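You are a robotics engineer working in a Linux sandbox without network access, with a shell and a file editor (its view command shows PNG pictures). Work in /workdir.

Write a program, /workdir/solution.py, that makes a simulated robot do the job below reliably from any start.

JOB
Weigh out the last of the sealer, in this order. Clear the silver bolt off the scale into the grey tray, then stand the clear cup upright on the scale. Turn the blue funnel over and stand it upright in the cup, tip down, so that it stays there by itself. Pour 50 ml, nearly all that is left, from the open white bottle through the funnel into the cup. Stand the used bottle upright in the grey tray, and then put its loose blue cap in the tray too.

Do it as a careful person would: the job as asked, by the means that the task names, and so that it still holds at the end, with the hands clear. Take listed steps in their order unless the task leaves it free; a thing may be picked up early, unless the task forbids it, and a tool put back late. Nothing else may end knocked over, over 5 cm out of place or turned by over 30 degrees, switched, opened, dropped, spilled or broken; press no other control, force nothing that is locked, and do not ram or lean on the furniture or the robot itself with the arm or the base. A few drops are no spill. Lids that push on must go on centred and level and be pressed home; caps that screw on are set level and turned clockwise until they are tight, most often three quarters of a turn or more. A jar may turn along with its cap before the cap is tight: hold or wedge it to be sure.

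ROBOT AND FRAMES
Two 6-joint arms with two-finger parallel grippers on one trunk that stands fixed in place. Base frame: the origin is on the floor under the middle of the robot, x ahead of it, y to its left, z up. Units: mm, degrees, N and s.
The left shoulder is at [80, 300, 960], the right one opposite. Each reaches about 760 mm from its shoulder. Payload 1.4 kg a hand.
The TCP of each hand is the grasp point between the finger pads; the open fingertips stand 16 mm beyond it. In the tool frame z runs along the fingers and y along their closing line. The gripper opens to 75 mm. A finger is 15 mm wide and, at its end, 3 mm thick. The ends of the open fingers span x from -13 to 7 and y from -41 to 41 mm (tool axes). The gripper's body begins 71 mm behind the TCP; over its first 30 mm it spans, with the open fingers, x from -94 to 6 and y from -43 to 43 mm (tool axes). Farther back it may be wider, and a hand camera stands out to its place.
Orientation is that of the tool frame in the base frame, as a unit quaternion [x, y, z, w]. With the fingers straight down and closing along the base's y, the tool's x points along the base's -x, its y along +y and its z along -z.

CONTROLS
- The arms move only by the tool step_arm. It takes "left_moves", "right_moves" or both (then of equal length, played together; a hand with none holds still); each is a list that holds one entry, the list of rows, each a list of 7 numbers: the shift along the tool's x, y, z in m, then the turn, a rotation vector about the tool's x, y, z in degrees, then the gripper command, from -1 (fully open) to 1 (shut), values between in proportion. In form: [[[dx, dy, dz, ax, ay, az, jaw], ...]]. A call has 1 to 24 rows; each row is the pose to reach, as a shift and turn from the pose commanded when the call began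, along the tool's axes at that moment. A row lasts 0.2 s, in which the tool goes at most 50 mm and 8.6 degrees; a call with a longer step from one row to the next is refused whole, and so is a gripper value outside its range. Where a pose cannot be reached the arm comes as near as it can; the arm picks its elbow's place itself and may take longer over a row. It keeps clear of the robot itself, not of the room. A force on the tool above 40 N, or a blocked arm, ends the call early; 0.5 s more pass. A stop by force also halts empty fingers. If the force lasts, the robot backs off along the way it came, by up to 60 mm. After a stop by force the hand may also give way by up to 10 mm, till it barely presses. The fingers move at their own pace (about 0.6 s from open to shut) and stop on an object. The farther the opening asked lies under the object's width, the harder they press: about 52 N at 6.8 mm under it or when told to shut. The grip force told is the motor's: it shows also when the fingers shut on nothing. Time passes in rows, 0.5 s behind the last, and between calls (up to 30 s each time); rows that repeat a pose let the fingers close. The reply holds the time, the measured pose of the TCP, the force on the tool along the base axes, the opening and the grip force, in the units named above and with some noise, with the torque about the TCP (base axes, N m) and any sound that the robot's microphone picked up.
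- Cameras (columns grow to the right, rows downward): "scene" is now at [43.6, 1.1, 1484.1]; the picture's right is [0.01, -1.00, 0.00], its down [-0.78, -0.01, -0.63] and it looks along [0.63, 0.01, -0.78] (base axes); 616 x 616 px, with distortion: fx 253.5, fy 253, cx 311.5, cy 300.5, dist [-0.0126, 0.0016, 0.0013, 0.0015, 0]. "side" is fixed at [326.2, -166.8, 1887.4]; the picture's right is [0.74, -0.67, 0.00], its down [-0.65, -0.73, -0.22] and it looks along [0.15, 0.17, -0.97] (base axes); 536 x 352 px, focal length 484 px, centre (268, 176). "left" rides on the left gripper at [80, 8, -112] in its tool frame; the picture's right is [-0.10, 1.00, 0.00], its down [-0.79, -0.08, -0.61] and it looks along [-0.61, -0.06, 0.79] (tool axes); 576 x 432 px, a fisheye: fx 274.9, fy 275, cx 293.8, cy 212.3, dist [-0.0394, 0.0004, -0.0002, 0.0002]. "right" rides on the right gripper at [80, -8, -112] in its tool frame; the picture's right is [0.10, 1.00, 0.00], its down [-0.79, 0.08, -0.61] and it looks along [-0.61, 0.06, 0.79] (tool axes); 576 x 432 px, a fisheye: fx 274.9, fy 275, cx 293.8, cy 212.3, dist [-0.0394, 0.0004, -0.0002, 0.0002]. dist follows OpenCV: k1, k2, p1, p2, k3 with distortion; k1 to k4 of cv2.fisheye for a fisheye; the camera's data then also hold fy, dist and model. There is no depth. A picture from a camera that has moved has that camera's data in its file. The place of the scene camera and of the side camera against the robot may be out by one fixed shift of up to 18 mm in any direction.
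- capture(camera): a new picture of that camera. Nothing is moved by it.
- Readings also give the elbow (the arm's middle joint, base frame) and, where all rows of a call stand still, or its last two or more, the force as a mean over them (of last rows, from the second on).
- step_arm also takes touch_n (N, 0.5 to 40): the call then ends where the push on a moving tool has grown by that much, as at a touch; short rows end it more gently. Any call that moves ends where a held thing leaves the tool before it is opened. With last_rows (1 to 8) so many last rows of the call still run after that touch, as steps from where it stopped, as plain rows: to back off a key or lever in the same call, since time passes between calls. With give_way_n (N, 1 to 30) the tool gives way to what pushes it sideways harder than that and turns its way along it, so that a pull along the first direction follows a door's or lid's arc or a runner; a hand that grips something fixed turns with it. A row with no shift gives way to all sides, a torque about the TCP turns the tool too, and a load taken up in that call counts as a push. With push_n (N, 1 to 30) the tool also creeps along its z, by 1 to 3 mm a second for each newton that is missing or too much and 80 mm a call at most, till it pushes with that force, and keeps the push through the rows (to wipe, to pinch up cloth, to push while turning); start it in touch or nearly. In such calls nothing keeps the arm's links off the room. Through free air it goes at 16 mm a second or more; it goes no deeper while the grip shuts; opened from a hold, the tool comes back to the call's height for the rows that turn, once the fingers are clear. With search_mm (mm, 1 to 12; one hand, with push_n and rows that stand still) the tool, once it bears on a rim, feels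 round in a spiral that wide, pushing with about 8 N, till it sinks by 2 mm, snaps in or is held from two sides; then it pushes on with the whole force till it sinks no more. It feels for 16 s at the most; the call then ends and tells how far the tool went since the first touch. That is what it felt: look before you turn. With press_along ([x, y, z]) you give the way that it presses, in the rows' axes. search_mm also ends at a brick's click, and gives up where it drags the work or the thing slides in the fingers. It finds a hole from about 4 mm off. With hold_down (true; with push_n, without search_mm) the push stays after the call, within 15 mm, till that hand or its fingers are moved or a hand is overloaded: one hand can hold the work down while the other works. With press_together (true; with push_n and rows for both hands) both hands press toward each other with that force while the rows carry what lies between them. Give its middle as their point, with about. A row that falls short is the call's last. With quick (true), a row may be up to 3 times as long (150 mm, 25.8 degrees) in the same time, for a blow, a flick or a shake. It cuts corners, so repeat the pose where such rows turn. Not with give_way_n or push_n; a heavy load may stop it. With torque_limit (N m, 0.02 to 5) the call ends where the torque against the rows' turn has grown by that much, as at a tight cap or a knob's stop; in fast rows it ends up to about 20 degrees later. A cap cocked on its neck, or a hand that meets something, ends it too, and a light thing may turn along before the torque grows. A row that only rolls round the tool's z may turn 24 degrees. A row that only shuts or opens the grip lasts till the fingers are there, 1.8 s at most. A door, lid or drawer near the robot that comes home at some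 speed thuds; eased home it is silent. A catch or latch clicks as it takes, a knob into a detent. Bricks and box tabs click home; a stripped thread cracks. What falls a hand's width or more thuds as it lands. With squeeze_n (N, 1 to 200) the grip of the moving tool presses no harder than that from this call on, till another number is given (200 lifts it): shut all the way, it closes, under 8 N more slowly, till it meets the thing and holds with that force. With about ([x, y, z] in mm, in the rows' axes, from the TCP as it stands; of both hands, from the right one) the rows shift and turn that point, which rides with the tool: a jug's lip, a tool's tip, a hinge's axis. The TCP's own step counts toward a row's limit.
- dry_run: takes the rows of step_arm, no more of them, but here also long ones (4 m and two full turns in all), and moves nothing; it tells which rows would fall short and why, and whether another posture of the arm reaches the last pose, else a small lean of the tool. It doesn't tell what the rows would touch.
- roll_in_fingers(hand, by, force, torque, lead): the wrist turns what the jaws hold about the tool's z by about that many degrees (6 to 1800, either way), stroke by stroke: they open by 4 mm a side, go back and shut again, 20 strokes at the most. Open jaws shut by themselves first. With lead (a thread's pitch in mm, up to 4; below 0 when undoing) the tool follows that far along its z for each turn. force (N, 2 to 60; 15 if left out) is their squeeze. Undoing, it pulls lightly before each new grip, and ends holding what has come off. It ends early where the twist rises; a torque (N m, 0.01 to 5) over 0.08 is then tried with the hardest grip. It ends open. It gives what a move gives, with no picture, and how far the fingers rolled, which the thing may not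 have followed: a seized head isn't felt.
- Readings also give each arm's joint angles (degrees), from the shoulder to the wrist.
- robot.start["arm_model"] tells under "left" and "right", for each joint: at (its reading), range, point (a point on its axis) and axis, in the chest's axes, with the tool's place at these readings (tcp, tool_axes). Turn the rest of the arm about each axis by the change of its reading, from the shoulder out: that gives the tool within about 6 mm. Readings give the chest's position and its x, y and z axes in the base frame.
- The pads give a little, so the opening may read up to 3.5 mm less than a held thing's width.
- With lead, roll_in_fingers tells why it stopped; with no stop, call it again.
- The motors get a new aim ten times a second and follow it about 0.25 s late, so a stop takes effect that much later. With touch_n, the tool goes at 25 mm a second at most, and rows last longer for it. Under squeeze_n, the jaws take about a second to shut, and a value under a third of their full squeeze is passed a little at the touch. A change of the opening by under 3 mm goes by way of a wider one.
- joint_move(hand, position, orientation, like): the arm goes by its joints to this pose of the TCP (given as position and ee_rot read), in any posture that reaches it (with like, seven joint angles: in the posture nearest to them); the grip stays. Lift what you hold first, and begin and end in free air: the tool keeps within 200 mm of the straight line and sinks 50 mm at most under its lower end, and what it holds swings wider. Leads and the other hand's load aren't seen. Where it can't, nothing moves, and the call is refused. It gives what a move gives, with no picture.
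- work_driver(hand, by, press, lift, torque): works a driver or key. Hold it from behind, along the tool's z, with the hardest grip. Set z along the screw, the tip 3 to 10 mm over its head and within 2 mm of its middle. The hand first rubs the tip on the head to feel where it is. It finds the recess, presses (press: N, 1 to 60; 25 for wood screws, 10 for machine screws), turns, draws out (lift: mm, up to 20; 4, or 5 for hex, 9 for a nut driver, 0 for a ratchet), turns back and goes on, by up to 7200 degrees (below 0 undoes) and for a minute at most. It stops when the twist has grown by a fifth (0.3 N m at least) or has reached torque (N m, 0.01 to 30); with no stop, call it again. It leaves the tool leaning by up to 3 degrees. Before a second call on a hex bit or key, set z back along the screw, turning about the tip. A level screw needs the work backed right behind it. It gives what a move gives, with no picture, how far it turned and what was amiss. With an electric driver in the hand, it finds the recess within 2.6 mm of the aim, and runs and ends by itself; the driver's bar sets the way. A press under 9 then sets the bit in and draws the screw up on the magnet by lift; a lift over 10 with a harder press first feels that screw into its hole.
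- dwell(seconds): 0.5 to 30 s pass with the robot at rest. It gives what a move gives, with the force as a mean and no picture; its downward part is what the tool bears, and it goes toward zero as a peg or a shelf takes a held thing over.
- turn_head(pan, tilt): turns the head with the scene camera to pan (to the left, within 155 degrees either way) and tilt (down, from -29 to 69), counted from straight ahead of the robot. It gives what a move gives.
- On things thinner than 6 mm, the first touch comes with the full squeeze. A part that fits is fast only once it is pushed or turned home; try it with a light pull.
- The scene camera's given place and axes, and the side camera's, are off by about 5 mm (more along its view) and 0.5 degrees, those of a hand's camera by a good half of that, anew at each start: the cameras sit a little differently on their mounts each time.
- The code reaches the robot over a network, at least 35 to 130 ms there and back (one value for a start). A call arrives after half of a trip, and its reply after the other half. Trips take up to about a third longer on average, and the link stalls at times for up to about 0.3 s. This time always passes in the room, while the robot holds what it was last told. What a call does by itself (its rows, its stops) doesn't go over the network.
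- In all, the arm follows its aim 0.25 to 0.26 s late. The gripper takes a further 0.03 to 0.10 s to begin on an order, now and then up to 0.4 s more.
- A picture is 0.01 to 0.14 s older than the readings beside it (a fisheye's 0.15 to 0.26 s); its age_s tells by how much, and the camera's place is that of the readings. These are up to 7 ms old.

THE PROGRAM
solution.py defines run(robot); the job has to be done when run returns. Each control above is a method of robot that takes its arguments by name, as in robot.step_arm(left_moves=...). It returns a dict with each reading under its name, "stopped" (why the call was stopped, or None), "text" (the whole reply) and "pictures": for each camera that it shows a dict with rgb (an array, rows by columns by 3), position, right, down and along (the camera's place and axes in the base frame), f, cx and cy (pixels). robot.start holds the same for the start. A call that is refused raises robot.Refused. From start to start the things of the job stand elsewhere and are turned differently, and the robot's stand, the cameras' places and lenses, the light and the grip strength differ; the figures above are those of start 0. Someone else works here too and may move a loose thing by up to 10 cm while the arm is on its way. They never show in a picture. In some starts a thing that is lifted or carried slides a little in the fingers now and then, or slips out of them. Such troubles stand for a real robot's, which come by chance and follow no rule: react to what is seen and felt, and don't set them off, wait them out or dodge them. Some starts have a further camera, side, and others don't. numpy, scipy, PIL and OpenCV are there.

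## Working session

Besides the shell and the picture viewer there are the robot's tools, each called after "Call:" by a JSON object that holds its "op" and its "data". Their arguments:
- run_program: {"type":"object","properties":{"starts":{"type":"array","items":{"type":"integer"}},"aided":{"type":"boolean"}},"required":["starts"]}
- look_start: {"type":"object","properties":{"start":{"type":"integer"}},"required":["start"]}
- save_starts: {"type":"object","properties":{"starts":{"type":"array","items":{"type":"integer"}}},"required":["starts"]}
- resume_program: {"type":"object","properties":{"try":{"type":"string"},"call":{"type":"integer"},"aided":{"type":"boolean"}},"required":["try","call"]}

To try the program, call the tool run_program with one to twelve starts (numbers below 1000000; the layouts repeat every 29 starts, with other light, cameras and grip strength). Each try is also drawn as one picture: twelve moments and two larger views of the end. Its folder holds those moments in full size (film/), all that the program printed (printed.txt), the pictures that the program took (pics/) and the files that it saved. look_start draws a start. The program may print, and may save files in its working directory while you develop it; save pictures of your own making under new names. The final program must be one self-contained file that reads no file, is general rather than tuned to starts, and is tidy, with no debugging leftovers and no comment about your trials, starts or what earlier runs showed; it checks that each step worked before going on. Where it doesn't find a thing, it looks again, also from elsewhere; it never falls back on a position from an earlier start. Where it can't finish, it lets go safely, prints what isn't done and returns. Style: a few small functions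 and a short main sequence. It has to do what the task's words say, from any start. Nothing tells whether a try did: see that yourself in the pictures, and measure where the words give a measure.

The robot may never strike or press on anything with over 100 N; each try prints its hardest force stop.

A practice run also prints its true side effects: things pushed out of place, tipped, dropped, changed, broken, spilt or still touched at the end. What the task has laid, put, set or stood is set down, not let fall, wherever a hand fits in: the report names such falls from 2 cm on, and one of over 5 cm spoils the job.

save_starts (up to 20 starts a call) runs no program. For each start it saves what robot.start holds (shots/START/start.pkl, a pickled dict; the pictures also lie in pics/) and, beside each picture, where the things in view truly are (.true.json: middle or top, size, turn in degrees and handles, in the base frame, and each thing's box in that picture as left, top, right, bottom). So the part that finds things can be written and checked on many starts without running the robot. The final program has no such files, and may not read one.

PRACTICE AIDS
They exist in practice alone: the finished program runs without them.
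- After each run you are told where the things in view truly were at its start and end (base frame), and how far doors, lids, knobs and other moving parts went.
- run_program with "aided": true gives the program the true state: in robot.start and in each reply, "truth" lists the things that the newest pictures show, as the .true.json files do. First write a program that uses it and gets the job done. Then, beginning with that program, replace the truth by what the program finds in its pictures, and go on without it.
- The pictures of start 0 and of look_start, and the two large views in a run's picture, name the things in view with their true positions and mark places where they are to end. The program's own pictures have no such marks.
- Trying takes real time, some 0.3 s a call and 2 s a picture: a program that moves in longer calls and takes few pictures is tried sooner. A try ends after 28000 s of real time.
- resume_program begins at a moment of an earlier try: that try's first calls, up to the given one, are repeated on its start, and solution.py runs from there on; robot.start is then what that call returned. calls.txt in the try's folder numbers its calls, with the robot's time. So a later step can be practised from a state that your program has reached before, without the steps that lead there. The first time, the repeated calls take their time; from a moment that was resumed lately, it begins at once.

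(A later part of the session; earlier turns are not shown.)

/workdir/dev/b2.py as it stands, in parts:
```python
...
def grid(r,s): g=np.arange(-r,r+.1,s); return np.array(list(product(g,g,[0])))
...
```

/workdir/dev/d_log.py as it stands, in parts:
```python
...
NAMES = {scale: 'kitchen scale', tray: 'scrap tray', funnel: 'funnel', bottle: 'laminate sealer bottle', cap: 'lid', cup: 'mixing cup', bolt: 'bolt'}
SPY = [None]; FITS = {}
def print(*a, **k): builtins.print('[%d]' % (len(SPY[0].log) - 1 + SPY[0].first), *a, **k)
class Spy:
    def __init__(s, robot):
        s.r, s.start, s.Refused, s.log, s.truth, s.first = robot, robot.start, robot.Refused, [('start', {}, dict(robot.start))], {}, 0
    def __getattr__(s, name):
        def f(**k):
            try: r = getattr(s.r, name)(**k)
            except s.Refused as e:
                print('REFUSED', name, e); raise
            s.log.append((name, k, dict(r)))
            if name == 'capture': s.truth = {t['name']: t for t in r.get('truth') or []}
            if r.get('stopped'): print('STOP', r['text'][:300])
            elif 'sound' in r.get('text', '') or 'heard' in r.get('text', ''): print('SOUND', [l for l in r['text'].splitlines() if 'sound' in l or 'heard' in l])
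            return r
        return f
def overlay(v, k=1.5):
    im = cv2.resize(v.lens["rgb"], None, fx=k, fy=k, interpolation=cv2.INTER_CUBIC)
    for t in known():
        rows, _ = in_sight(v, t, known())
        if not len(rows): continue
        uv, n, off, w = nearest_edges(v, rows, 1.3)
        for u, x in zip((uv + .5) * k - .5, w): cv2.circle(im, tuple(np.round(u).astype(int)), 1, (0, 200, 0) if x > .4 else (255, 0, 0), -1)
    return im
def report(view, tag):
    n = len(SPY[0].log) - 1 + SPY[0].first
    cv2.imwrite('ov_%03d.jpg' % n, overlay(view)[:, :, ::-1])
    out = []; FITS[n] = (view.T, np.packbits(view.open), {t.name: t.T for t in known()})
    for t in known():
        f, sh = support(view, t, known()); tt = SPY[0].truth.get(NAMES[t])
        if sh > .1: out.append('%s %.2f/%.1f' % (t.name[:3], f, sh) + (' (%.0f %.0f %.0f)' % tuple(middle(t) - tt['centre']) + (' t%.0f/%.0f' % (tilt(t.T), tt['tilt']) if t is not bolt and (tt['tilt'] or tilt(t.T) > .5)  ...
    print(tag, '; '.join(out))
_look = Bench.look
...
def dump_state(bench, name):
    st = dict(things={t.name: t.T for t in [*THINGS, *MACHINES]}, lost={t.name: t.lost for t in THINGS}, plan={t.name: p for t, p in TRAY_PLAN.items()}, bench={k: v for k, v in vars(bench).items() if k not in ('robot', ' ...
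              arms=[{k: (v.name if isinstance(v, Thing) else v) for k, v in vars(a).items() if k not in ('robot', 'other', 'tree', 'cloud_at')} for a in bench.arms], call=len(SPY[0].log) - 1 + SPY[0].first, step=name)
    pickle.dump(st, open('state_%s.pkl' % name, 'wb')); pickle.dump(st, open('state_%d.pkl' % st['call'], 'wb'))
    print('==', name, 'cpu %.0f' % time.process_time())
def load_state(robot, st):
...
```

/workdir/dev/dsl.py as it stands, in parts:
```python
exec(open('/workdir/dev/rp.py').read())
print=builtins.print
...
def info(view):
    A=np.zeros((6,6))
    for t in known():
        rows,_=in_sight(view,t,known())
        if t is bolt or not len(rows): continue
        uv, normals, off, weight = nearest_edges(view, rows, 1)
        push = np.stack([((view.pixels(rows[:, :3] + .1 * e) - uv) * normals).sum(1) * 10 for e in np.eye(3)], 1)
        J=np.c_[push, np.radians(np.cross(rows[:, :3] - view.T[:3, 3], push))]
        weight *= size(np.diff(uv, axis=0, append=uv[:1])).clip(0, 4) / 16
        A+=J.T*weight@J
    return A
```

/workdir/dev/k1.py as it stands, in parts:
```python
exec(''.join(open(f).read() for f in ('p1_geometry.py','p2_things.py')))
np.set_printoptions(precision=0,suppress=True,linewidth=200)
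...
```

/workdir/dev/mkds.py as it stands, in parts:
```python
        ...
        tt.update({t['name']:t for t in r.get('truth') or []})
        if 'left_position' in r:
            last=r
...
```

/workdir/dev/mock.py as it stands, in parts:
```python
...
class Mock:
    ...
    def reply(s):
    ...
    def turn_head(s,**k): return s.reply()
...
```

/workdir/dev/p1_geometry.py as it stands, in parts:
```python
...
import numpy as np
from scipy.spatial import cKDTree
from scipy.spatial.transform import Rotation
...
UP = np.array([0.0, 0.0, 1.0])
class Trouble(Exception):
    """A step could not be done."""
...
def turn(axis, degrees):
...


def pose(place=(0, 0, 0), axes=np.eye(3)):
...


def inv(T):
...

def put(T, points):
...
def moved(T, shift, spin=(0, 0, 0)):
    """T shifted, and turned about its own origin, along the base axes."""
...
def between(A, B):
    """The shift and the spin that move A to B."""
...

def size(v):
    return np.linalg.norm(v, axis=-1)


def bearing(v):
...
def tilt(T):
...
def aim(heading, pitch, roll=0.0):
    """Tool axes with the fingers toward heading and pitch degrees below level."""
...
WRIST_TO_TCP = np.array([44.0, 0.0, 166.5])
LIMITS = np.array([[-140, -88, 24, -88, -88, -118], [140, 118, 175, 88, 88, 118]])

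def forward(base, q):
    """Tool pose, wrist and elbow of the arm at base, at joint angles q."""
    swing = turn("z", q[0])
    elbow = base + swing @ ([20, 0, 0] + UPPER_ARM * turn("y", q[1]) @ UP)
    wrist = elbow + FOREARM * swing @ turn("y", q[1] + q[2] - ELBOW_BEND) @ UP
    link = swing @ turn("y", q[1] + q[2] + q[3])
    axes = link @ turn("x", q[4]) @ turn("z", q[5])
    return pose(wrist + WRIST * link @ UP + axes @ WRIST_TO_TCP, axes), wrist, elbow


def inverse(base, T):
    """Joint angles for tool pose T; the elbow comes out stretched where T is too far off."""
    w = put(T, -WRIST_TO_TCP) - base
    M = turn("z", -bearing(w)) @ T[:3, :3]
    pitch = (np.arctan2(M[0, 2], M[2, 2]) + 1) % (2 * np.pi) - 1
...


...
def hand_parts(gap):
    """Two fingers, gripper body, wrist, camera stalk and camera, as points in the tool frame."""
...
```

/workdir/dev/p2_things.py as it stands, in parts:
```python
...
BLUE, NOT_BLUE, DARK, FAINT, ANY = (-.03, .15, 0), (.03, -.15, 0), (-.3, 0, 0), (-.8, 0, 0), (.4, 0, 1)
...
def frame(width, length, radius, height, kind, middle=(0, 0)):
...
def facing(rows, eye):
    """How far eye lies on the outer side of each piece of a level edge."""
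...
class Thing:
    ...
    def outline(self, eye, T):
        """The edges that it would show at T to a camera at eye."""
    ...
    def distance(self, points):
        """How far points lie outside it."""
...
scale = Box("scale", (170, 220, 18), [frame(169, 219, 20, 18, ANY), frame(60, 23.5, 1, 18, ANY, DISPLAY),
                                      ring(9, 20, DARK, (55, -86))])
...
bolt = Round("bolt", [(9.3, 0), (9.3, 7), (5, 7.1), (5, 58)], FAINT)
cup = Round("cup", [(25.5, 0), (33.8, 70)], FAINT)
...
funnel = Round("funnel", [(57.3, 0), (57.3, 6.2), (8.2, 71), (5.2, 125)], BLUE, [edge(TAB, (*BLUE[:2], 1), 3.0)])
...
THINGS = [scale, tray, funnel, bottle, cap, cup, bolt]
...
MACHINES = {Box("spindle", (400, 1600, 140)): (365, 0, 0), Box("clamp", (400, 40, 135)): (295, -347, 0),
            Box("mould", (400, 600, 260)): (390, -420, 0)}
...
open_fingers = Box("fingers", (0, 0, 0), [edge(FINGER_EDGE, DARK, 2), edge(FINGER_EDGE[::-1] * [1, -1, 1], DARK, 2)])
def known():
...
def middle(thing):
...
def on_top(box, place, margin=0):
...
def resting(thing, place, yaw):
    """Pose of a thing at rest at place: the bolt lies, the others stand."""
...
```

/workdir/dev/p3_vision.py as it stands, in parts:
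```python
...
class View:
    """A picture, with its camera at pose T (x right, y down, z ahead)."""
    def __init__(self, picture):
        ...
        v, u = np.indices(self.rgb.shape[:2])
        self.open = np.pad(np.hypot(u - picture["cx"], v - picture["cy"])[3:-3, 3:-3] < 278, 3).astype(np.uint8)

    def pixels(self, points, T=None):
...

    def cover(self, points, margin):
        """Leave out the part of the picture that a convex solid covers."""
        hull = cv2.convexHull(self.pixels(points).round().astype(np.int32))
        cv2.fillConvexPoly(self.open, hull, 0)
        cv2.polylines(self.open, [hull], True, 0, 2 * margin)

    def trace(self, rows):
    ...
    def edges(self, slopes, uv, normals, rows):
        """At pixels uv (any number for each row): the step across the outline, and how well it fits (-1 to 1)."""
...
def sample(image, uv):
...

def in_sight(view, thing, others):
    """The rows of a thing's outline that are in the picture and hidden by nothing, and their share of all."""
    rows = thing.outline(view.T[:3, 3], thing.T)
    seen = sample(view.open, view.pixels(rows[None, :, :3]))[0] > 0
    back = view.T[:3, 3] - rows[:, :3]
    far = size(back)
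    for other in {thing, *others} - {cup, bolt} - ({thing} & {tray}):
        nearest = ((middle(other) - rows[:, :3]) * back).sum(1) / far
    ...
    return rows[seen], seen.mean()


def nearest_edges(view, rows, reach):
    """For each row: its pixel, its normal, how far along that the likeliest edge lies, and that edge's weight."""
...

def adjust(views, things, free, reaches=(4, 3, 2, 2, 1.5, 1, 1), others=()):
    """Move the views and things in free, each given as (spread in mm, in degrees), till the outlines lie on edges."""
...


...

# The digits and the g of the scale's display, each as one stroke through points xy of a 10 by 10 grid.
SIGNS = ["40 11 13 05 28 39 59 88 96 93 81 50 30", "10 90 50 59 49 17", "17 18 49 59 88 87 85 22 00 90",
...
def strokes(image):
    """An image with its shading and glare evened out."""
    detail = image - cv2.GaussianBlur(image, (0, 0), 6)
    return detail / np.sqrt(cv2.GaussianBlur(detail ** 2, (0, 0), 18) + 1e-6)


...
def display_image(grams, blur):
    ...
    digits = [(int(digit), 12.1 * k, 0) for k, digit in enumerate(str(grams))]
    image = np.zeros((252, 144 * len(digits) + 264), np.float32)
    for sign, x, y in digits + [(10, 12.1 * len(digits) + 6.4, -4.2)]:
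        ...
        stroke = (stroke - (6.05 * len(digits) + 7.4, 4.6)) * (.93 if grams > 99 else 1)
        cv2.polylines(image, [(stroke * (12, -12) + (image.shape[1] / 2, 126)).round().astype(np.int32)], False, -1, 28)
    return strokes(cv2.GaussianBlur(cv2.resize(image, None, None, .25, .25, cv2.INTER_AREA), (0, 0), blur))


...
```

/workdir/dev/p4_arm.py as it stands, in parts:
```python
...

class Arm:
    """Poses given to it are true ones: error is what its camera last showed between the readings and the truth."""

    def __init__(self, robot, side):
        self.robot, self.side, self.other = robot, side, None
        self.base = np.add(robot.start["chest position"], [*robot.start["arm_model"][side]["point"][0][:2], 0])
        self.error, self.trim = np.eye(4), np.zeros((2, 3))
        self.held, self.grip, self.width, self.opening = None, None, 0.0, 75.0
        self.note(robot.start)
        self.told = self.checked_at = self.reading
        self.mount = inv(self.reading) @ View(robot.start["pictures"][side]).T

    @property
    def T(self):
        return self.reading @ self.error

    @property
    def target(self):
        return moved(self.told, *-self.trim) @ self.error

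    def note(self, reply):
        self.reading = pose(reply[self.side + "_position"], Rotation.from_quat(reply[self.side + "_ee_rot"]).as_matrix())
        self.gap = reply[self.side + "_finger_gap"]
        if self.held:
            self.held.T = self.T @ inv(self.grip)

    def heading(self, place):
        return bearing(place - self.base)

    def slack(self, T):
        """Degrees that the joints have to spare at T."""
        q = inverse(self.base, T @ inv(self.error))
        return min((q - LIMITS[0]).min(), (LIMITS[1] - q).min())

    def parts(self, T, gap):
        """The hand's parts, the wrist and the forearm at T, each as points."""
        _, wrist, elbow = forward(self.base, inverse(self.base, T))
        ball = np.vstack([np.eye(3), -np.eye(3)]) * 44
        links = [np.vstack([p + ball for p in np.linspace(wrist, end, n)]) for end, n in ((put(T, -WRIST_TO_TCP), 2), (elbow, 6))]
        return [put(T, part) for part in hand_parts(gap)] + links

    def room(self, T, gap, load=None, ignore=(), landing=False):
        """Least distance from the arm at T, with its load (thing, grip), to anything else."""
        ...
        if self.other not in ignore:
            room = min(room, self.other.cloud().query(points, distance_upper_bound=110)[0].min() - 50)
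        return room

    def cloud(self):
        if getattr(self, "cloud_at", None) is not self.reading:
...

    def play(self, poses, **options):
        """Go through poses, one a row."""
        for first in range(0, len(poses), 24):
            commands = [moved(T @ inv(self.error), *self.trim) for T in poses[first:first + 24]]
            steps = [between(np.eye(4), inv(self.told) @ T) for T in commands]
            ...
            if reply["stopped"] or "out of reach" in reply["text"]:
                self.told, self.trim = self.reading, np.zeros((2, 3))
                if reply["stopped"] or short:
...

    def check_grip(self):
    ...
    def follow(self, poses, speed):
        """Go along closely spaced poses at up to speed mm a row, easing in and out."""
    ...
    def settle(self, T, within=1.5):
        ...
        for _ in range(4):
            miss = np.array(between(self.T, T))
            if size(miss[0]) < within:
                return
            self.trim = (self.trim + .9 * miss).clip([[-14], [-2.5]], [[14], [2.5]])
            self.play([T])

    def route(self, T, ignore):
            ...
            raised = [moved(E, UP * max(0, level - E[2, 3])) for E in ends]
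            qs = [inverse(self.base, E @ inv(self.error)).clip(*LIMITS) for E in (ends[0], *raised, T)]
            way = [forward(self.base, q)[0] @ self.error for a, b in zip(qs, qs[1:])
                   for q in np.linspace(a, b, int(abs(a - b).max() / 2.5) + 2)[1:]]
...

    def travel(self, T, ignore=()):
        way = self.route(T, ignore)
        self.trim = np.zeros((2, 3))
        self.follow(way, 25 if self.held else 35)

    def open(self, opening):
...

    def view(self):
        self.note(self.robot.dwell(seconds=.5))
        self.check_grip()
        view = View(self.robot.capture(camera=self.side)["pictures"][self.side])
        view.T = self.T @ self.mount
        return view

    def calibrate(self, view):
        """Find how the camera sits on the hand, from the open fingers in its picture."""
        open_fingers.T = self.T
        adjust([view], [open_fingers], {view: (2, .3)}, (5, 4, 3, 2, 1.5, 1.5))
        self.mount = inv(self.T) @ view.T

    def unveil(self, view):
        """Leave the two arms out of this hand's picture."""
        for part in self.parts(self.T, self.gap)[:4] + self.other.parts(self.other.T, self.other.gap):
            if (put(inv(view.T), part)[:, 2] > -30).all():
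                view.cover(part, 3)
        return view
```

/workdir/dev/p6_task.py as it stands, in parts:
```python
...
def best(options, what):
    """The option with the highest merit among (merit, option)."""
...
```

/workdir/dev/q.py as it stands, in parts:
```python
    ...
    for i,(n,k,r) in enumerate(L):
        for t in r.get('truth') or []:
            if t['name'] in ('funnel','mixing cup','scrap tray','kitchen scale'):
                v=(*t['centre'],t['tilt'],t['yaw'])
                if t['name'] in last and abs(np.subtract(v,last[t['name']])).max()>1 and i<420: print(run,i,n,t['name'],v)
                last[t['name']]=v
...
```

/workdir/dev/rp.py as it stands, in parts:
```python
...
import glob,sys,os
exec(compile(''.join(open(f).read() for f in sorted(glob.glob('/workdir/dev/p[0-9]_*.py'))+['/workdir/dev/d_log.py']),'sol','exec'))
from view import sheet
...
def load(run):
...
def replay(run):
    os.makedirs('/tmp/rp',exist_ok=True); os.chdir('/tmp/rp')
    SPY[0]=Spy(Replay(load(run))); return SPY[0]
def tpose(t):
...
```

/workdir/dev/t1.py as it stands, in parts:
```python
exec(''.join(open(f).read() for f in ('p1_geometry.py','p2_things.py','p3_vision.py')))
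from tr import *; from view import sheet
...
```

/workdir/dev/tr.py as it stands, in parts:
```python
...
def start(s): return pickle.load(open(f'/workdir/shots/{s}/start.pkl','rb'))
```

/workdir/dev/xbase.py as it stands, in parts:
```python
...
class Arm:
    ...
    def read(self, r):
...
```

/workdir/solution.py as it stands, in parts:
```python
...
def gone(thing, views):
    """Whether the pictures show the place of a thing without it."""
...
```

View /workdir/dev/a.png

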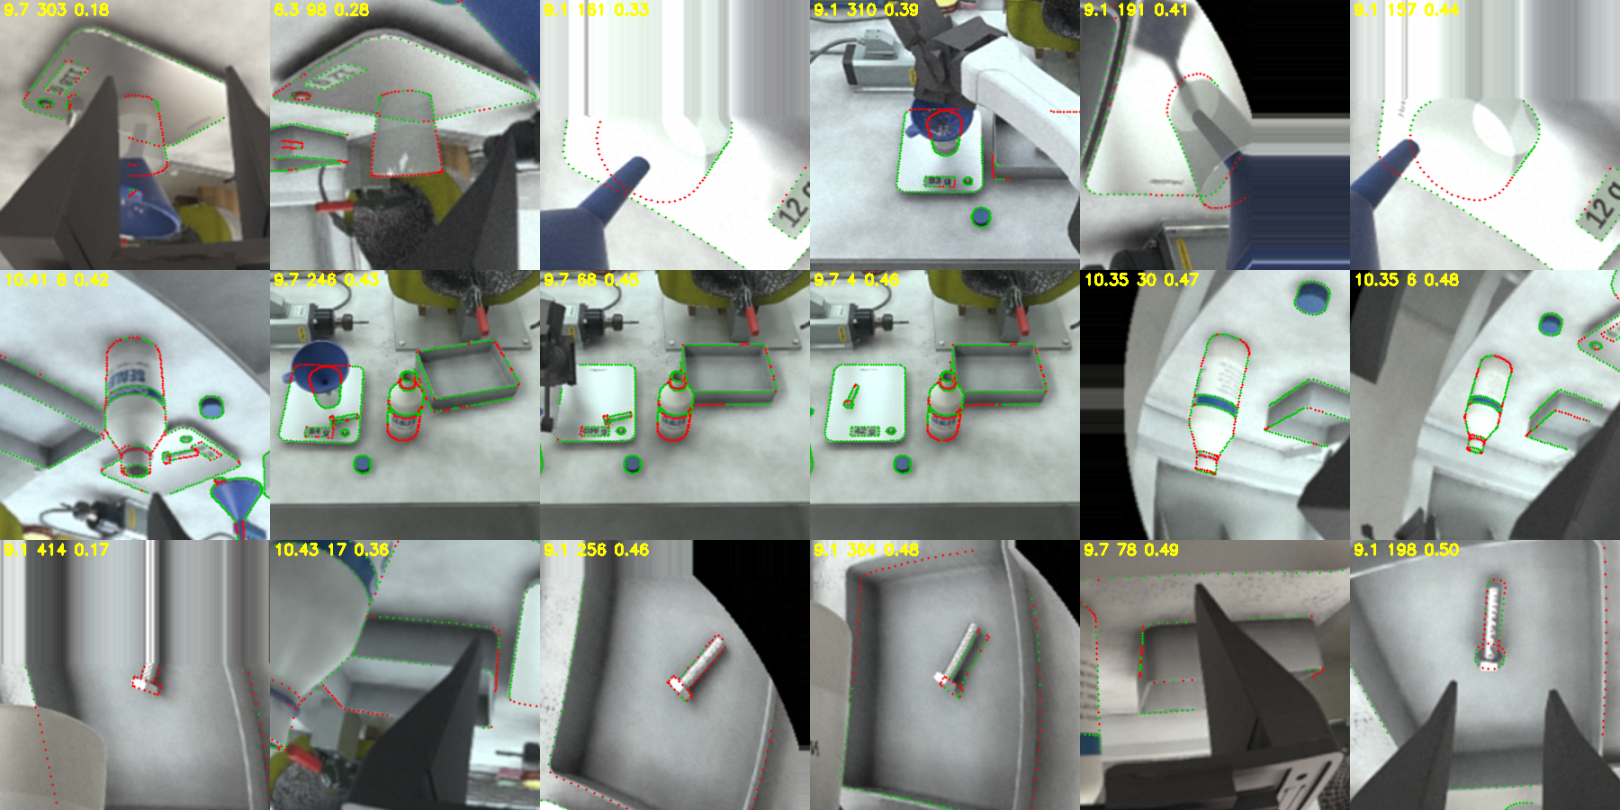

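```bash
cd /workdir/dev; python3 - <<'E'
import re
def sub(s,a,b):
    assert a in s, a
    return s.replace(a,b)
# ---------------- geometry
s=open('p1_geometry.py').read()
s=sub(s,"from scipy.spatial import","from scipy.linalg import block_diag\nfrom scipy.spatial import")
s=sub(s,'''def size(v):''','''def spread(mm, degrees):
    """Covariance of a pose that is uncertain by so much along and about the base axes."""
    return np.diag(np.r_[np.ones(3) * mm, np.ones(3) * degrees].clip(1e-3) ** 2)


def square(reach, step):
    """Level shifts on a grid."""
    return np.array(list(product(*[np.arange(-reach, reach + .1, step)] * 2, [0])))


def size(v):''')
s=sub(s,'''def forward(base, q):
    """Tool pose, wrist and elbow of the arm at base, at joint angles q."""''','''def forward(q):
    """Tool pose, wrist and elbow of an arm at joint angles q, from its shoulder."""''')
s=sub(s,"elbow = base + swing @","elbow = swing @")
s=sub(s,"def inverse(base, T):","def inverse(T):")
s=sub(s,"w = put(T, -WRIST_TO_TCP) - base","w = put(T, -WRIST_TO_TCP)")
open('p1_geometry.py','w').write(s)

# ---------------- vision
s=open('p3_vision.py').read()
s=sub(s,'''        self.open = np.pad(np.hypot(u - picture["cx"], v - picture["cy"])[3:-3, 3:-3] < 278, 3).astype(np.uint8)
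''','''        self.open = np.pad(np.hypot(u - picture["cx"], v - picture["cy"])[3:-3, 3:-3] < 289, 3).astype(np.uint8)
        self.glare = cv2.erode((self.rgb.min(2) > 245).astype(np.uint8), np.ones((5, 5)))
''')
s=sub(s,'''    def cover(self, points, margin):
        """Leave out the part of the picture that a convex solid covers."""
        hull = cv2.convexHull(self.pixels(points).round().astype(np.int32))
        cv2.fillConvexPoly(self.open, hull, 0)
        cv2.polylines(self.open, [hull], True, 0, 2 * margin)
''','''    def cover(self, image, points):
        """Blank the part of an image that a convex solid covers."""
        if (put(inv(self.T), points)[:, 2] > -30).all():
            hull = cv2.convexHull(self.pixels(points).round().astype(np.int32))
            cv2.fillConvexPoly(image, hull, 0)
            cv2.polylines(image, [hull], True, 0, 5)
''')
s=sub(s,'''def in_sight(view, thing, others):''','''def in_sight(view, thing):''')
s=sub(s,'''    seen = sample(view.open, view.pixels(rows[None, :, :3]))[0] > 0
''','''    uv = view.pixels(rows[None, :, :3])
    seen = (sample(view.open, uv) > sample(view.glare, uv) * (thing is cup))[0]
''')
s=sub(s,"for other in {thing, *others} - {cup, bolt} - ({thing} & {tray}):","for other in set(known()) - {bolt} - ({thing} & {tray, cup}):")
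a=s.index('def adjust'); b=s.index('# The digits and the g')
s=s[:a]+'''def adjust(views, things, free, reaches=(4, 3, 2, 2, 1.5, 1, 1), expected=()):
    """Move the views and things in free, each with its covariance, till the outlines lie on edges.

    Returns the covariance that each is left with.
    """
    expected = {**{x: x.T for x in free}, **dict(expected)}
    stiff = block_diag(*map(np.linalg.inv, free.values()))
    for reach in reaches:
        A, b = stiff.copy(), stiff @ np.concatenate([np.r_[between(x.T, expected[x])] for x in free])
        for view, thing in product(views, things):
            rows, _ = in_sight(view, thing)
            if not len(rows):
                continue
            uv, normals, off, weight = nearest_edges(view, rows, reach)
            push = np.stack([((view.pixels(rows[:, :3] + .1 * e) - uv) * normals).sum(1) * 10 for e in np.eye(3)], 1)
            J = np.hstack([((x is thing) - (x is view)) * np.c_[push, np.radians(np.cross(rows[:, :3] - x.T[:3, 3], push))]
                           for x in free])
            weight *= size(np.diff(uv, axis=0, append=uv[:1])).clip(0, 4) / (16 * reach ** 2)
            A += J.T * weight @ J
            b += J.T * weight @ off
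        for x, change in zip(free, np.linalg.solve(A, b).reshape(-1, 2, 3)):
            x.T = moved(x.T, *change)
    return {x: np.linalg.inv(A)[6 * k:6 * k + 6, 6 * k:6 * k + 6] for k, x in enumerate(free)}


def align(view, things, doubt):
    """Find the pose of a camera, known up to the covariance doubt, by trying many and closing in on the best."""
    rows = np.vstack([in_sight(view, thing)[0] for thing in things])
    if len(rows) < 30:
        return
    worth, rows, guess = len(rows) / 4, rows[::len(rows) // 150 + 1], view.T
    uv, normals = view.trace(rows)
    root, chance = np.linalg.cholesky(doubt).T, np.random.default_rng(0)
    flow = np.array([view.pixels(rows[:, :3], moved(guess, *change.reshape(2, 3) / 4)) - uv for change in root]) * 4
    kept = np.zeros((100, 6))
    for scatter, each in ((1.4, int(np.clip(flow.var() * 5, 20, 300))), (.4, 40), (.15, 20), (.06, 10)):
        tried = (kept + scatter * chance.normal(size=(each, 100, 6))).reshape(-1, 6)
        fit = view.edges(view.soft, uv + np.tensordot(tried, flow, 1), normals, rows)[1].mean(1)
        kept = tried[np.argsort((tried ** 2).sum(1) / 2 - worth * fit)[:100]]
    view.T = moved(guess, *(kept[0] @ root).reshape(2, 3))
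    adjust([view], things, {view: doubt}, (4, 3, 2, 1.5), {view: guess})


def support(views, thing):
    """How well pictures bear out the visible outline of a thing (0 to 1), and how much of it they show in all."""
    fit = shown = 1e-9
    for view in views:
        rows, share = in_sight(view, thing)
        if share:
            fit, shown = fit + share * nearest_edges(view, rows, 1.3)[3].mean(), shown + share
    return fit / shown, shown


def scan(view, thing, poses, shifts):
    """The likeliest few poses of a thing among poses with shifts."""
    found = []
    for T in poses:
        rows = thing.outline(view.T[:3, 3], T)
        rows = rows[::len(rows) // 60 + 1]
        fit = view.edges(view.soft, view.pixels(rows[:, :3] + shifts[:, None]), view.trace(rows)[1], rows)[1].mean(1)
        found.append((fit.max(), moved(T, shifts[fit.argmax()])))
    return [T for _, T in sorted(found, key=lambda x: -x[0])[:5]]


SLIDING = spread((10, 10, 0), (0, 0, 15))


def best_fit(views, thing, poses, doubt=SLIDING):
    """Fit a thing from each of poses, leave it at the best, and tell how well that is borne out."""
    tried = []
    for thing.T in poses:
        adjust(views, [thing], {thing: doubt}, (4, 3, 2, 1.5, 1))
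        fit, shown = support(views, thing)
        tried.append((fit * min(shown / .5, 1), thing.T))
    fit, thing.T = max(tried, key=lambda x: x[0])
    return fit


# ---------------------------------------------------------------- the bolt, too shiny to have a clear outline

def detail(view):
    """A map of the picture: up to 1 where it has fine detail, down to -1 where it is calm, 0 at the other things."""
    tone = 200 * np.log(view.tones[..., 0] + 60)
    fine = cv2.GaussianBlur(abs(cv2.GaussianBlur(tone, (0, 0), .7) - cv2.GaussianBlur(tone, (0, 0), 1.8)), (0, 0), 1.3)
    grain = 3 * np.percentile(fine[view.open > 0], 35) + .6
    image = ((fine ** 2 - grain ** 2) / (fine ** 2 + grain ** 2) * view.open).astype(np.float32)
    for thing in set(known()) - {bolt}:
        if isinstance(thing, Round):
            solids = [np.vstack([thing.skin] + [rows[:, :3] for rows in thing.marks])]
        else:
            foot, top = (frame(*2 * thing.half, 14, z, ANY) for z in (0, thing.height))
            rows = np.vstack([top, foot[facing(foot, put(inv(thing.T), view.T[:3, 3])) > 0]])
            solids = [[row[:3] - 4 * row[3:6], row[:3] + 4 * row[3:6]] for row in rows] + [m[:, :3] for m in thing.marks[1:]]
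        for solid in solids:
            view.cover(image, put(thing.T, solid))
    return image


def bolt_probes(view, T):
    """Points on the outline of the bolt at T, and around it and its mirror image: nine along each side and each end."""
    ray, axis = view.T[:3, 3] - put(T, UP * 29), T[:3, 2]
    pixel, ray = size(ray) / view.lens["f"], ray / size(ray)
    side = np.cross(ray, axis) / size(np.cross(ray, axis))
    rim = [(z * axis, way, radius) for way in (side, -side) for z, radius in zip(np.linspace(3, 56, 9), [8.5, 7] + [5] * 7)]
    rim += [(z * axis + w * radius * side, sign * np.cross(side, ray), radius * abs(ray @ axis) * np.sqrt(1 - w * w))
            for z, sign, radius in ((58, 1, 5), (0, -1, 8.5)) for w in np.linspace(-.8, .8, 9)]
    return T[:3, 3] + [point + (radius + beyond * pixel) * way + UP * sunk * min(way[2], 0)
                       for beyond, sunk in ((-.5, 0), (6, 12)) for point, way, radius in rim]


def fit_bolt(views, places):
    """Leave the bolt at its likeliest pose near any of places, and tell how clearly the best picture shows it."""
    images, was = [detail(view) for view in views], bolt.T

    def likeliest(place, yaw, shifts):
        T, fits = resting(bolt, place, yaw), []
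        for view, image in zip(views, images):
            on, around = sample(image, view.pixels(bolt_probes(view, T) + shifts[:, None])).reshape(-1, 2, 4, 9).mean(3).swapaxes(0, 1)
            fits.append((on - around) @ (.12, .12, .08, .08) + .1 * (on - around).min(1))
        middles = put(T, UP * 29) + shifts
        total = np.dot([250 / size(view.T[:3, 3] - T[:3, 3]) for view in views], fits)
        total += 0 if was is None else .1 * (size(middles - put(was, UP * 29)) < 15)
        total -= np.any([box.distance(middles) < 0 for box in MACHINES], 0)
        return total.max(), middles[total.argmax()], yaw, np.max(fits, 0)[total.argmax()]

    rough = sorted((likeliest(place, yaw, square(24, 4)) for place in places for yaw in range(0, 180, 15)), key=lambda x: -x[0])
    _, place, yaw, fit = max((likeliest(place, yaw + end + by, square(6, 1)) for _, place, yaw, _ in rough[:3]
                              for end in (0, 180) for by in range(-9, 10, 3)), key=lambda x: x[0])
    bolt.T = resting(bolt, place, yaw)
    return fit


# ---------------------------------------------------------------- reading the scale

'''+s[b:]
s=sub(s,"image = np.zeros((252, 144 * len(digits) + 264), np.float32)","image = np.zeros((252, 648), np.float32)")
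s=sub(s,"(image.shape[1] / 2, 126)","(324, 126)")
s=sub(s,'''    detail = image - cv2.GaussianBlur(image, (0, 0), 6)
    return detail / np.sqrt(cv2.GaussianBlur(detail ** 2, (0, 0), 18) + 1e-6)''','''    fine = image - cv2.GaussianBlur(image, (0, 0), 6)
    return fine / np.sqrt(cv2.GaussianBlur(fine ** 2, (0, 0), 18) + .02 * fine.var() + 1e-9)''')
open('p3_vision.py','w').write(s)

# ---------------- arm
s=open('p4_arm.py').read()
a=s.index('class Arm'); b=s.index('    def room(')
s=s[:a]+'''class Arm:
    """Poses given to it are true ones. They differ from its readings by a bias, which its camera keeps track of:
    the offsets of the six joints, then the shift and the spin of the shoulder."""

    def __init__(self, robot, side):
        self.robot, self.side, self.other = robot, side, None
        self.base = np.add(robot.start["chest position"], [*robot.start["arm_model"][side]["point"][0][:2], 0])
        self.held, self.grip, self.width, self.opening = None, None, 0.0, 75.0
        self.bias, self.shoulder = np.zeros(12), pose(self.base)
        self.doubt = np.diag([1, 1, 1.5, 3, 3, 3, 14, 14, 8, .5, .5, .1]) ** 2
        self.note(robot.start)
        self.told, self.trim, self.seen_at = self.reading, np.zeros(6), self.q
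        self.mount = inv(self.reading) @ View(robot.start["pictures"][side]).T

    def posed(self, q, bias):
        return moved(pose(self.base), bias[6:9], bias[9:]) @ forward(q + bias[:6])[0]

    def joints(self, T):
        return inverse(inv(self.shoulder) @ T) - self.bias[:6]

    @property
    def target(self):
        return self.posed(inverse(pose(-self.base) @ self.told) - self.trim, self.bias)

    def note(self, reply):
        self.reading = pose(reply[self.side + "_position"], Rotation.from_quat(reply[self.side + "_ee_rot"]).as_matrix())
        self.q, self.gap = inverse(pose(-self.base) @ self.reading), reply[self.side + "_finger_gap"]
        self.update()

    def update(self):
        self.T = self.posed(self.q, self.bias)
        self.cloud = cKDTree(np.vstack(self.parts(self.T, self.gap)))
        if self.held:
            self.held.T = self.T @ inv(self.grip)

    def sway(self):
        """How the pose of the camera changes with each part of the bias."""
        return np.array([np.r_[between(self.T @ self.mount, self.posed(self.q, self.bias + e) @ self.mount)] for e in np.eye(12) / 10]).T * 10

    def learn(self, view, left_over):
        """Correct the bias by the pose that was found for the camera, with the covariance left_over."""
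        for _ in range(3):
            H = self.sway()
            gain = self.doubt @ H.T @ np.linalg.inv(H @ self.doubt @ H.T)
            self.bias = self.bias + gain @ np.r_[between(self.T @ self.mount, view.T)]
            self.shoulder = moved(pose(self.base), self.bias[6:9], self.bias[9:])
            self.update()
        self.doubt = self.doubt - gain @ (H @ self.doubt @ H.T - left_over) @ gain.T

    def heading(self, place):
        return bearing(place - self.base)

    def slack(self, T):
        """Degrees that the joints have to spare at T."""
        q = self.joints(T)
        return min((q - LIMITS[0]).min(), (LIMITS[1] - q).min())

    def parts(self, T, gap):
        """The hand's parts, the wrist and the forearm at T, each as points."""
        wrist, elbow = put(self.shoulder, forward(self.joints(T) + self.bias[:6])[1:])
        ball = np.vstack([np.eye(3), -np.eye(3)]) * 44
        links = [np.vstack([p + ball for p in np.linspace(wrist, end, n)]) for end, n in ((put(T, -WRIST_TO_TCP), 2), (elbow, 6))]
        return [put(T, part) for part in hand_parts(gap)] + links

'''+s[b:]
s=sub(s,"self.other.cloud().query","self.other.cloud.query")
a=s.index('    def cloud('); b=s.index('    def play(')
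s=s[:a]+s[b:]
s=sub(s,"commands = [moved(T @ inv(self.error), *self.trim) for T in poses[first:first + 24]]","commands = [pose(self.base) @ forward((self.joints(T) + self.trim).clip(*LIMITS))[0] for T in poses[first:first + 24]]")
s=sub(s,"self.told, self.trim = self.reading, np.zeros((2, 3))","self.told, self.trim = self.reading, np.zeros(6)")
s=sub(s,'''            miss = np.array(between(self.T, T))
            if size(miss[0]) < within:
                return
            self.trim = (self.trim + .9 * miss).clip([[-14], [-2.5]], [[14], [2.5]])
''','''            if size(between(self.T, T)[0]) < within:
                return
            self.trim = (self.trim + .8 * (self.joints(T) - self.q)).clip(-2.5, 2.5)
''')
s=sub(s,'''            qs = [inverse(self.base, E @ inv(self.error)).clip(*LIMITS) for E in (ends[0], *raised, T)]
            way = [forward(self.base, q)[0] @ self.error for''','''            qs = [self.joints(E).clip(*LIMITS) for E in (ends[0], *raised, T)]
            way = [self.posed(q, self.bias) for''')
s=sub(s,"        self.trim = np.zeros((2, 3))\n        self.follow(way","        self.trim = np.zeros(6)\n        self.follow(way")
a=s.index('    def view(')
s=s[:a]+'''    def view(self):
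        """A picture from its camera. The bias has grown less certain with the way that the joints have gone."""
        self.note(self.robot.dwell(seconds=.5))
        self.check_grip()
        view = View(self.robot.capture(camera=self.side)["pictures"][self.side])
        way, self.seen_at = min(.15 + abs(self.q - self.seen_at).max() / 60, 1), self.q
        self.doubt = self.doubt + np.diag(np.repeat([.2, .5, 2, 0], 3) * way) ** 2
        view.T, view.doubt = self.T @ self.mount, self.sway() @ self.doubt @ self.sway().T
        return view

    def calibrate(self, view):
        """Find how the camera sits on the hand, from the open fingers in its picture."""
        open_fingers.T = self.T
        adjust([view], [open_fingers], {view: spread(2, .3)}, (5, 4, 3, 2, 1.5, 1.5))
        self.mount = inv(self.T) @ view.T

    def unveil(self, view):
        """Leave the two arms out of this hand's picture."""
        for part in self.parts(self.T, self.gap)[:4] + self.other.parts(self.other.T, self.other.gap):
            view.cover(view.open, part)
        return view

'''
open('p4_arm.py','w').write(s)
E
cat > p5_look.py <<'E'

# ---------------------------------------------------------------- keeping track of the things

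SURE = {scale: .55, tray: .48, funnel: .45, bottle: .42, cap: .55, cup: .5, bolt: .36}
WHOLE_BENCH = list(product(range(300, 800, 100), range(-500, 500, 100)))
# Where an empty hand waits and looks on from: ahead, to its own side, height, and its turn toward the middle.
LOOKOUTS = [(340, 330, 1090, 30), (420, 210, 1100, 20), (330, 400, 1060, 55)]


def seated(toward, lean, yaw):
    """Pose of the funnel standing on its tip in the cup. From a lean of 8 degrees on, its cone rests on the rim."""
    tip = cup.T[:3, 3] + UP - turn("z", toward)[:, 0] * max(lean - 8, 0) * 1.6
    return pose(tip, turn("z", toward) @ turn("y", lean) @ turn("z", yaw - toward) @ turn("x", 180)) @ pose(-UP * funnel.height)


def whereabouts(thing):
    """Places to look for a thing: around where it last was, else on the scale for the bolt and all over for the rest."""
    if thing.T is None:
        return put(scale.T, square(40, 80)) if thing is bolt else WHOLE_BENCH
    return middle(thing) + square(100, 100)


def locate(thing, views, places):
    """Leave a thing at its likeliest pose at rest near any of places, and tell how well that is borne out."""
    if thing is bolt:
        return fit_bolt(views, [place[:2] + shift[:2] for place in np.array(places) for shift in square(25, 50)])
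    if thing is funnel and thing.T is not None and tilt(thing.T) > 150 and on_top(scale, middle(thing)):
        poses = [seated(toward, lean, bearing(thing.T[:3, 0])) for toward in range(0, 360, 20) for lean in (8, 13, 18)]
        fit = best_fit(views, thing, [T for view in views for T in scan(view, thing, poses, square(3, 3))[:2]], spread((5, 5, 1), 4))
        if fit > SURE[thing]:
            return fit
    yaws = {scale: range(-138, -40, 8), tray: np.arange(0, 180, 7.5), funnel: range(0, 360, 20)}
    poses = [resting(thing, place, yaw) for place in places for yaw in yaws.get(thing, [0])]
    found = [T for view in views[:1 if len(places) > 30 else 3] for T in scan(view, thing, poses, square(49, 7) if thing in yaws else square(48, 4))]
    return best_fit(views, thing, [resting(thing, T[:3, 3], bearing(T[:3, 0])) for T in found])


def search(thing, views, places):
    """Look for a thing near any of places; it stays as it was unless it is clearly seen. Tell whether it is."""
    was = thing.T
    fit = locate(thing, views, places)
    if fit < SURE[thing]:
        thing.T = was
        return False
    thing.lost = False
    return True


def in_doubt(thing, views):
    """Whether pictures show the place of a thing without bearing it out well."""
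    fit, shown = support(views, thing)
    return shown > .3 and fit < SURE[thing]


class Bench:
    """The robot with its two arms and its cameras."""

    def __init__(self, robot):
        self.robot, self.left, self.right = robot, Arm(robot, "left"), Arm(robot, "right")
        self.left.other, self.right.other = self.right, self.left
        self.arms, self.head = (self.left, self.right), None
        self.tare, self.poured = None, 0

    def rest_pose(self, arm, lookout=LOOKOUTS[0]):
        (x, y, z, inward), side = lookout, np.sign(arm.base[1])
        return pose((x, y * side, z), aim(-inward * side, 58))

    def park(self, lookout=LOOKOUTS[0]):
        for arm in self.arms:
            if not arm.held and size(between(arm.T, self.rest_pose(arm, lookout))[0]) > 45:
                arm.travel(self.rest_pose(arm, lookout))

    def holder(self, thing):
        return next((arm for arm in self.arms if arm.held is thing), None)

    def landmarks(self):
        return [thing for thing in known() if not (thing.lost or thing is bolt or self.holder(thing))]

    def overview(self):
        view = View(self.robot.capture(camera="scene")["pictures"]["scene"])
        view.T = view.T if self.head is None else self.head
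        for arm in self.arms:
            for part in arm.parts(arm.T, arm.gap):
                view.cover(view.open, part)
        return view

    def wake(self):
        """Raise the hands, find everything, and bring the three cameras into agreement."""
        for arm in self.arms:
            rest = self.rest_pose(arm)
            arm.follow([arm.T, moved(arm.T, UP * 45, (0, -4, 0)), pose((*arm.T[:2, 3], 1060), aim(0, 65)), rest], 35)
        for pan, nod in ((0, 55), (20, 45), (-20, 62)):
            self.robot.turn_head(pan=pan, tilt=nod)
            top = self.overview()
            if search(scale, [top], WHOLE_BENCH):
                break
        else:
            raise Trouble("the scale was not found")
        for thing in (funnel, bottle, tray, cap, cup):
            search(thing, [top], WHOLE_BENCH)
        things, hands = self.landmarks(), [arm.view() for arm in self.arms]
        adjust([top], things, {top: spread(15, .6), **dict.fromkeys(things, 25 * SLIDING)}, (2, 1.5, 1, 1))
        for arm, view in zip(self.arms, hands):
            arm.calibrate(view)
            align(arm.unveil(view), things, view.doubt)
        doubts = adjust([top, *hands], things, {**dict.fromkeys([top, *hands], spread(8, 1)), **dict.fromkeys(things, SLIDING),
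                                                scale: spread(0, 0)})
        self.head = top.T
        for arm, view in zip(self.arms, hands):
            arm.learn(view, doubts[view])
        for box, offset in MACHINES.items():
            box.T = pose(scale.T[:3, 3] + offset)
        for thing in (tray, bolt):
            search(thing, [top, *hands], whereabouts(thing))

    def survey(self):
        """Take the empty hands out of the way and look for what is not where it was, from more places if need be."""
        loose = [thing for thing in THINGS if not self.holder(thing)]
        for lookout in LOOKOUTS:
            self.park(lookout)
            views = [self.overview()]
            unsure = [thing for thing in loose if thing.lost or thing is not bolt and in_doubt(thing, views)]
            views += [self.look(arm) for arm in self.arms if unsure]
            for thing in unsure:
                if not search(thing, views, whereabouts(thing)) and thing.lost:
                    search(thing, views, WHOLE_BENCH)
            if not any(thing.lost for thing in loose):
                return
        raise Trouble("not found: " + ", ".join(thing.name for thing in loose if thing.lost))

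    def look(self, arm, *watched):
        """Correct the pose of a hand, of what is held and of the things it sees; the watched ones have to be there."""
        view = arm.unveil(arm.view())
        guess = view.T
        align(view, self.landmarks(), view.doubt)
        for thing in watched:
            self.keep_in_sight(thing, view)
        sound = [thing for thing in self.landmarks() if support([view], thing)[0] > .7 * SURE[thing]]
        free = {view: view.doubt, **{thing: SLIDING / (8 if thing in watched else 150) for thing in sound}}
        arm.learn(view, adjust([view], sound, free, (2.5, 2, 1.5, 1, 1), {view: guess})[view])
        for holder in self.arms:
            if holder.held:
                self.check_load(holder, view)
        return view

    def keep_in_sight(self, thing, view):
        """Follow a thing that someone may have moved."""
        if thing is bolt:
            thing.lost = not search(thing, [view], whereabouts(thing))
        elif in_doubt(thing, [view]):
            views = [self.overview(), view]
            thing.lost = not search(thing, views, whereabouts(thing)) and support(views, thing)[0] < .7 * SURE[thing]
        if thing.lost:
            raise Trouble(f"the {thing.name} is out of sight")

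    def check_load(self, arm, view):
        """See how a thing sits in the fingers, where it may have slid."""
        thing, fits = arm.held, []
        for doubt, reaches, cost in ((spread(3, 1.5), (3, 2, 1.5, 1), 0), (spread(25, 25), (12, 9, 6, 4, 3, 2, 1.5, 1), .06)):
            thing.T = arm.T @ inv(arm.grip)
            if thing in (funnel, bottle, cup) and size(between(view.T, thing.T)[0]) < 300:
                adjust([view], [thing], {thing: doubt}, reaches)
            fits.append((support([view], thing)[0] - cost, thing.T))
        thing.T = max(fits, key=lambda x: x[0])[1]
        arm.grip = inv(thing.T) @ arm.T

E
python3 - <<'E'
d=open('/workdir/dev/d_log.py').read()
d=d.replace("in_sight(v, t, known())","in_sight(v, t)").replace("support(view, t, known())","support([view], t)")
d=d.replace("def print(*a, **k): builtins.print('[%d]' % (len(SPY[0].log) - 1 + SPY[0].first), *a, **k)",
'''LOUD = [False]
def trace(*a):
    with open('trace.txt', 'a') as f: builtins.print('[%d]' % (len(SPY[0].log) - 1 + SPY[0].first), *a, file=None if LOUD[0] else f)
def print(*a):
    trace(*a)
    if a[0] not in ('read', 'pour') and not LOUD[0]: builtins.print('[%d]' % (len(SPY[0].log) - 1 + SPY[0].first), *a)''')
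d=d.replace("    print(tag, '; '.join(out))","    trace(tag, '; '.join(out))").replace("    print('==', name,","    trace('==', name,")
d=d.replace("print('STOP', r['text'][:300])","print('STOP', r['stopped'])")
d=d.replace("tuple(middle(t) - tt['centre'])","tuple(put(t.T, (10.5 * (t is funnel), 0, t.height / 2)) - tt['centre'] - OFFSET())")
d=d.replace("def overlay(","""def OFFSET():
    t = SPY[0].all.get('kitchen scale'); return middle(scale) - t['centre'] if t and scale.T is not None else np.zeros(3)
_locate = locate
def locate(t, views, places):
    f = _locate(t, views, places); tt = SPY[0].all.get(NAMES[t])
    trace('locate', t.name, len(views), len(places), '%.2f' % f, tt and put(t.T, (10.5 * (t is funnel), 0, t.height / 2)) - tt['centre'] - OFFSET(), tt and t is bolt and round((bearing(t.T[:3, 2]) - tt['yaw'] + 90) % 360 - 90))
    return f
def overlay(""")
d=d.replace("[('start', {}, dict(robot.start))], {}, 0","[('start', {}, dict(robot.start))], {}, 0\n        s.all = {t['name']: t for t in robot.start.get('truth') or []}")
d=d.replace("            if name == 'capture':","""            for t in r.get('truth') or []:
                o = s.all.get(t['name']); s.all[t['name']] = t
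                if o and t['name'] in NAMES.values() and abs(np.r_[np.subtract(o['centre'], t['centre']), o['tilt'] - t['tilt']]).max() > 1: trace('      true', t['name'], np.array(t['centre']), 'tilt', t['tilt'], 'yaw', t['yaw'])
            if name == 'capture':""")
d=d.replace("('robot', 'other', 'tree', 'cloud_at')","('robot', 'other')")
open('/workdir/dev/d_log.py','w').write(d)
s=open('/workdir/dev/rp.py').read().replace("    SPY[0]=Spy(","    LOUD[0]=True; SPY[0]=Spy(")
open('/workdir/dev/rp.py','w').write(s)
s=open('/workdir/dev/dsl.py').read().replace("in_sight(view,t,known())","in_sight(view,t)")
open('/workdir/dev/dsl.py','w').write(s)
E
cat > w1.py <<'E'
# replays the pictures of a logged run through wake and look, whatever the moves were
exec(open('rp.py').read())
class Pics:
    class Refused(Exception): pass
    def __init__(s,L): s.L,s.i,s.start=L,0,L[0][2]
    def nxt(s): return next((j for j in range(s.i+1,len(s.L)) if s.L[j][0]=='capture'),None)
    def dwell(s,**k): return next(r for n,_,r in s.L[s.nxt()::-1] if 'left_position' in r)
    step_arm=turn_head=dwell
    def capture(s,camera):
        if camera=='scene' and s.L[s.nxt() or 0][1].get('camera')!='scene': return s.top
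        s.i=s.nxt(); assert s.L[s.i][1]['camera']==camera
        if camera=='scene': s.top=s.L[s.i][2]
        SPY[0].first=s.i-len(SPY[0].log); return s.L[s.i][2]
Arm.follow=lambda s,*a:s.note(s.robot.dwell())
for run in sys.argv[1:]:
    for t in THINGS: t.T,t.lost=None,True
    replay(run); P=Pics(load(run)); SPY[0]=Spy(P); b=Bench(SPY[0]); builtins.print('RUN',run); t0=time.time(); b.wake(); builtins.print('wake %.0fs'%(time.time()-t0))
    while P.nxt():
        c=P.L[P.nxt()][1]['camera']
        for a in b.arms: a.note(P.dwell())
        if c=='scene': b.overview(); continue
        arm=getattr(b,c); T0=arm.T
        try: b.look(arm,*[t for t in THINGS[2:] if size(middle(t)-put(arm.T,UP*50))<100 and in_sight.__call__ and t in (bolt,)])
        except Trouble as e: builtins.print(e)
        builtins.print('      innovation',*between(T0,arm.T))
    builtins.print('bias',b.left.bias,b.right.bias,'%.0fs'%(time.time()-t0))
E
OMP_NUM_THREADS=1 timeout 500 python3 w1.py 10.33 2>&1 | cut -c1-220
```

```text
RUN 10.33
[4] locate scale 1 50 0.78 [0. 0. 0.] False
[4] locate funnel 1 50 0.75 [-1.  -3.6  0.5] False
[4] locate bottle 1 50 0.58 [3.  3.1 0. ] False
[4] locate tray 1 50 0.65 [-3.9  9.1  0.5] False
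[4] locate cap 1 50 0.84 [2.2 1.3 0. ] False
[4] locate cup 1 50 0.86 [-0.4 -3.2  0. ] False
[8] locate tray 3 9 0.77 [ 1.7 -2.4  0.5] False
[8] locate bolt 3 4 0.51 [ 6.  43.  -0.5] 234
wake 13s
[11] locate bolt 1 9 0.48 [-0.  -3.  -0.5] 3
[11] look r err [-6.1 -2.8 -0. ] [ 2.   2.1 -3.2] gap 35.9 sca 0.75/0.6 (0 0 0); fun 0.80/1.0 (-0 1 1); cup 0.80/0.4 (-1 1 0); bol 0.48/1.0 (-0 -3 -0)
      innovation [-1.4  0.2 -4.4] [-0.1  0.7 -0.1]
[14] locate bolt 1 9 0.46 [-1.  -5.8 -0.5] -3
[14] look r err [-5.7 -2.8 -1. ] [ 2.1  2.2 -3.2] gap 35.9 sca 0.80/0.6 (0 0 0); fun 0.76/0.9 (-0 1 1); cup 0.66/0.3 (-1 1 0); bol 0.38/1.0 (-1 -6 -0)
      innovation [ 0.2  0.2 -0.9] [ 0.1  0.  -0. ]
[17] look r err [-5.5 -0.7 -0.7] [ 1.6  0.4 -4. ] gap 60.1 sca 0.81/0.7 (0 0 0); tra 0.92/0.2 (2 -2 1); fun 0.88/0.2 (1 1 1); bot 0.61/0.5 (1 -0 0); cap 0.79/1.0 (1 -0 0); cup 0.90/1.0 (-0 0 0)
      innovation [-0.4 -1.4  0.2] [ 0.2 -0.4  0.3]
[20] look r err [-5.8 -0.2  1.2] [ 4.3 -0.  -2. ] gap 74.9 sca 0.70/1.0 (0 0 0); tra 0.80/0.7 (3 -2 1); fun 0.76/0.9 (1 1 1); bot 0.55/0.4 (1 0 0); cup 0.77/0.8 (0 0 0); bol 0.34/1.0 (0 -6 -0)
      innovation [-0.3  0.6  1.2] [ 0.3 -0.2  0.1]
[24] locate bolt 1 9 0.46 [-0.9 -0.7 -0.5] 3
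[24] look l err [ -2.1  10.2 -10.4] [ 2.3  3.4 -0.8] gap 74.9 sca 0.84/0.4 (0 0 0); tra 0.74/0.9 (3 -3 1); bol 0.35/1.0 (-1 -1 -0)
      innovation [6.1 7.6 2.9] [ 0.9 -0.   0.3]
[27] locate bolt 1 9 0.51 [-0.   1.  -0.5] 3
[27] look l err [ -2.   11.3 -10.4] [ 2.5  3.3 -0.8] gap 74.9 sca 0.77/0.4 (0 0 0); tra 0.74/0.8 (2 -3 1); bol 0.33/1.0 (0 1 -0)
      innovation [0.5 0.8 0.2] [ 0.1 -0.1  0.1]
[30] look l err [ -4.    2.5 -11.7] [ 1.3  3.6 -1.2] gap 74.9 sca 0.73/0.9 (0 0 0); tra 0.80/1.0 (2 -3 1); fun 0.81/0.7 (1 0 1); bot 0.53/1.0 (1 -0 0); cap 0.83/1.0 (1 -1 0); cup 0.82/1.0 (-1 0 0); bol 0.49/0.8 (-0 1 -0)
      innovation [ 1.7 -2.9 -1.3] [-0.4 -0.1 -0.4]
[33] look l err [ -3.1  -0.  -14.7] [ 0.6  3.9 -1.2] gap 44.9 sca 0.75/0.6 (0 0 0); tra 0.71/0.4 (2 -3 1); fun 0.76/0.6 (1 0 1); bol 0.43/1.0 (-0 1 -0)
      innovation [-0.5 -0.2  0.2] [-0.2  0.1 -0.1]
bias [ 0.5  0.1  0.7  3.6  0.9  1.6 11.7 -2.3 -3.2  0.  -0.4  0. ] [ 0.  -0.1 -0.5 -0.2  0.2  4.2 -6.2 -4.8 -3.1 -0.1 -0.  -0. ] 21s
```

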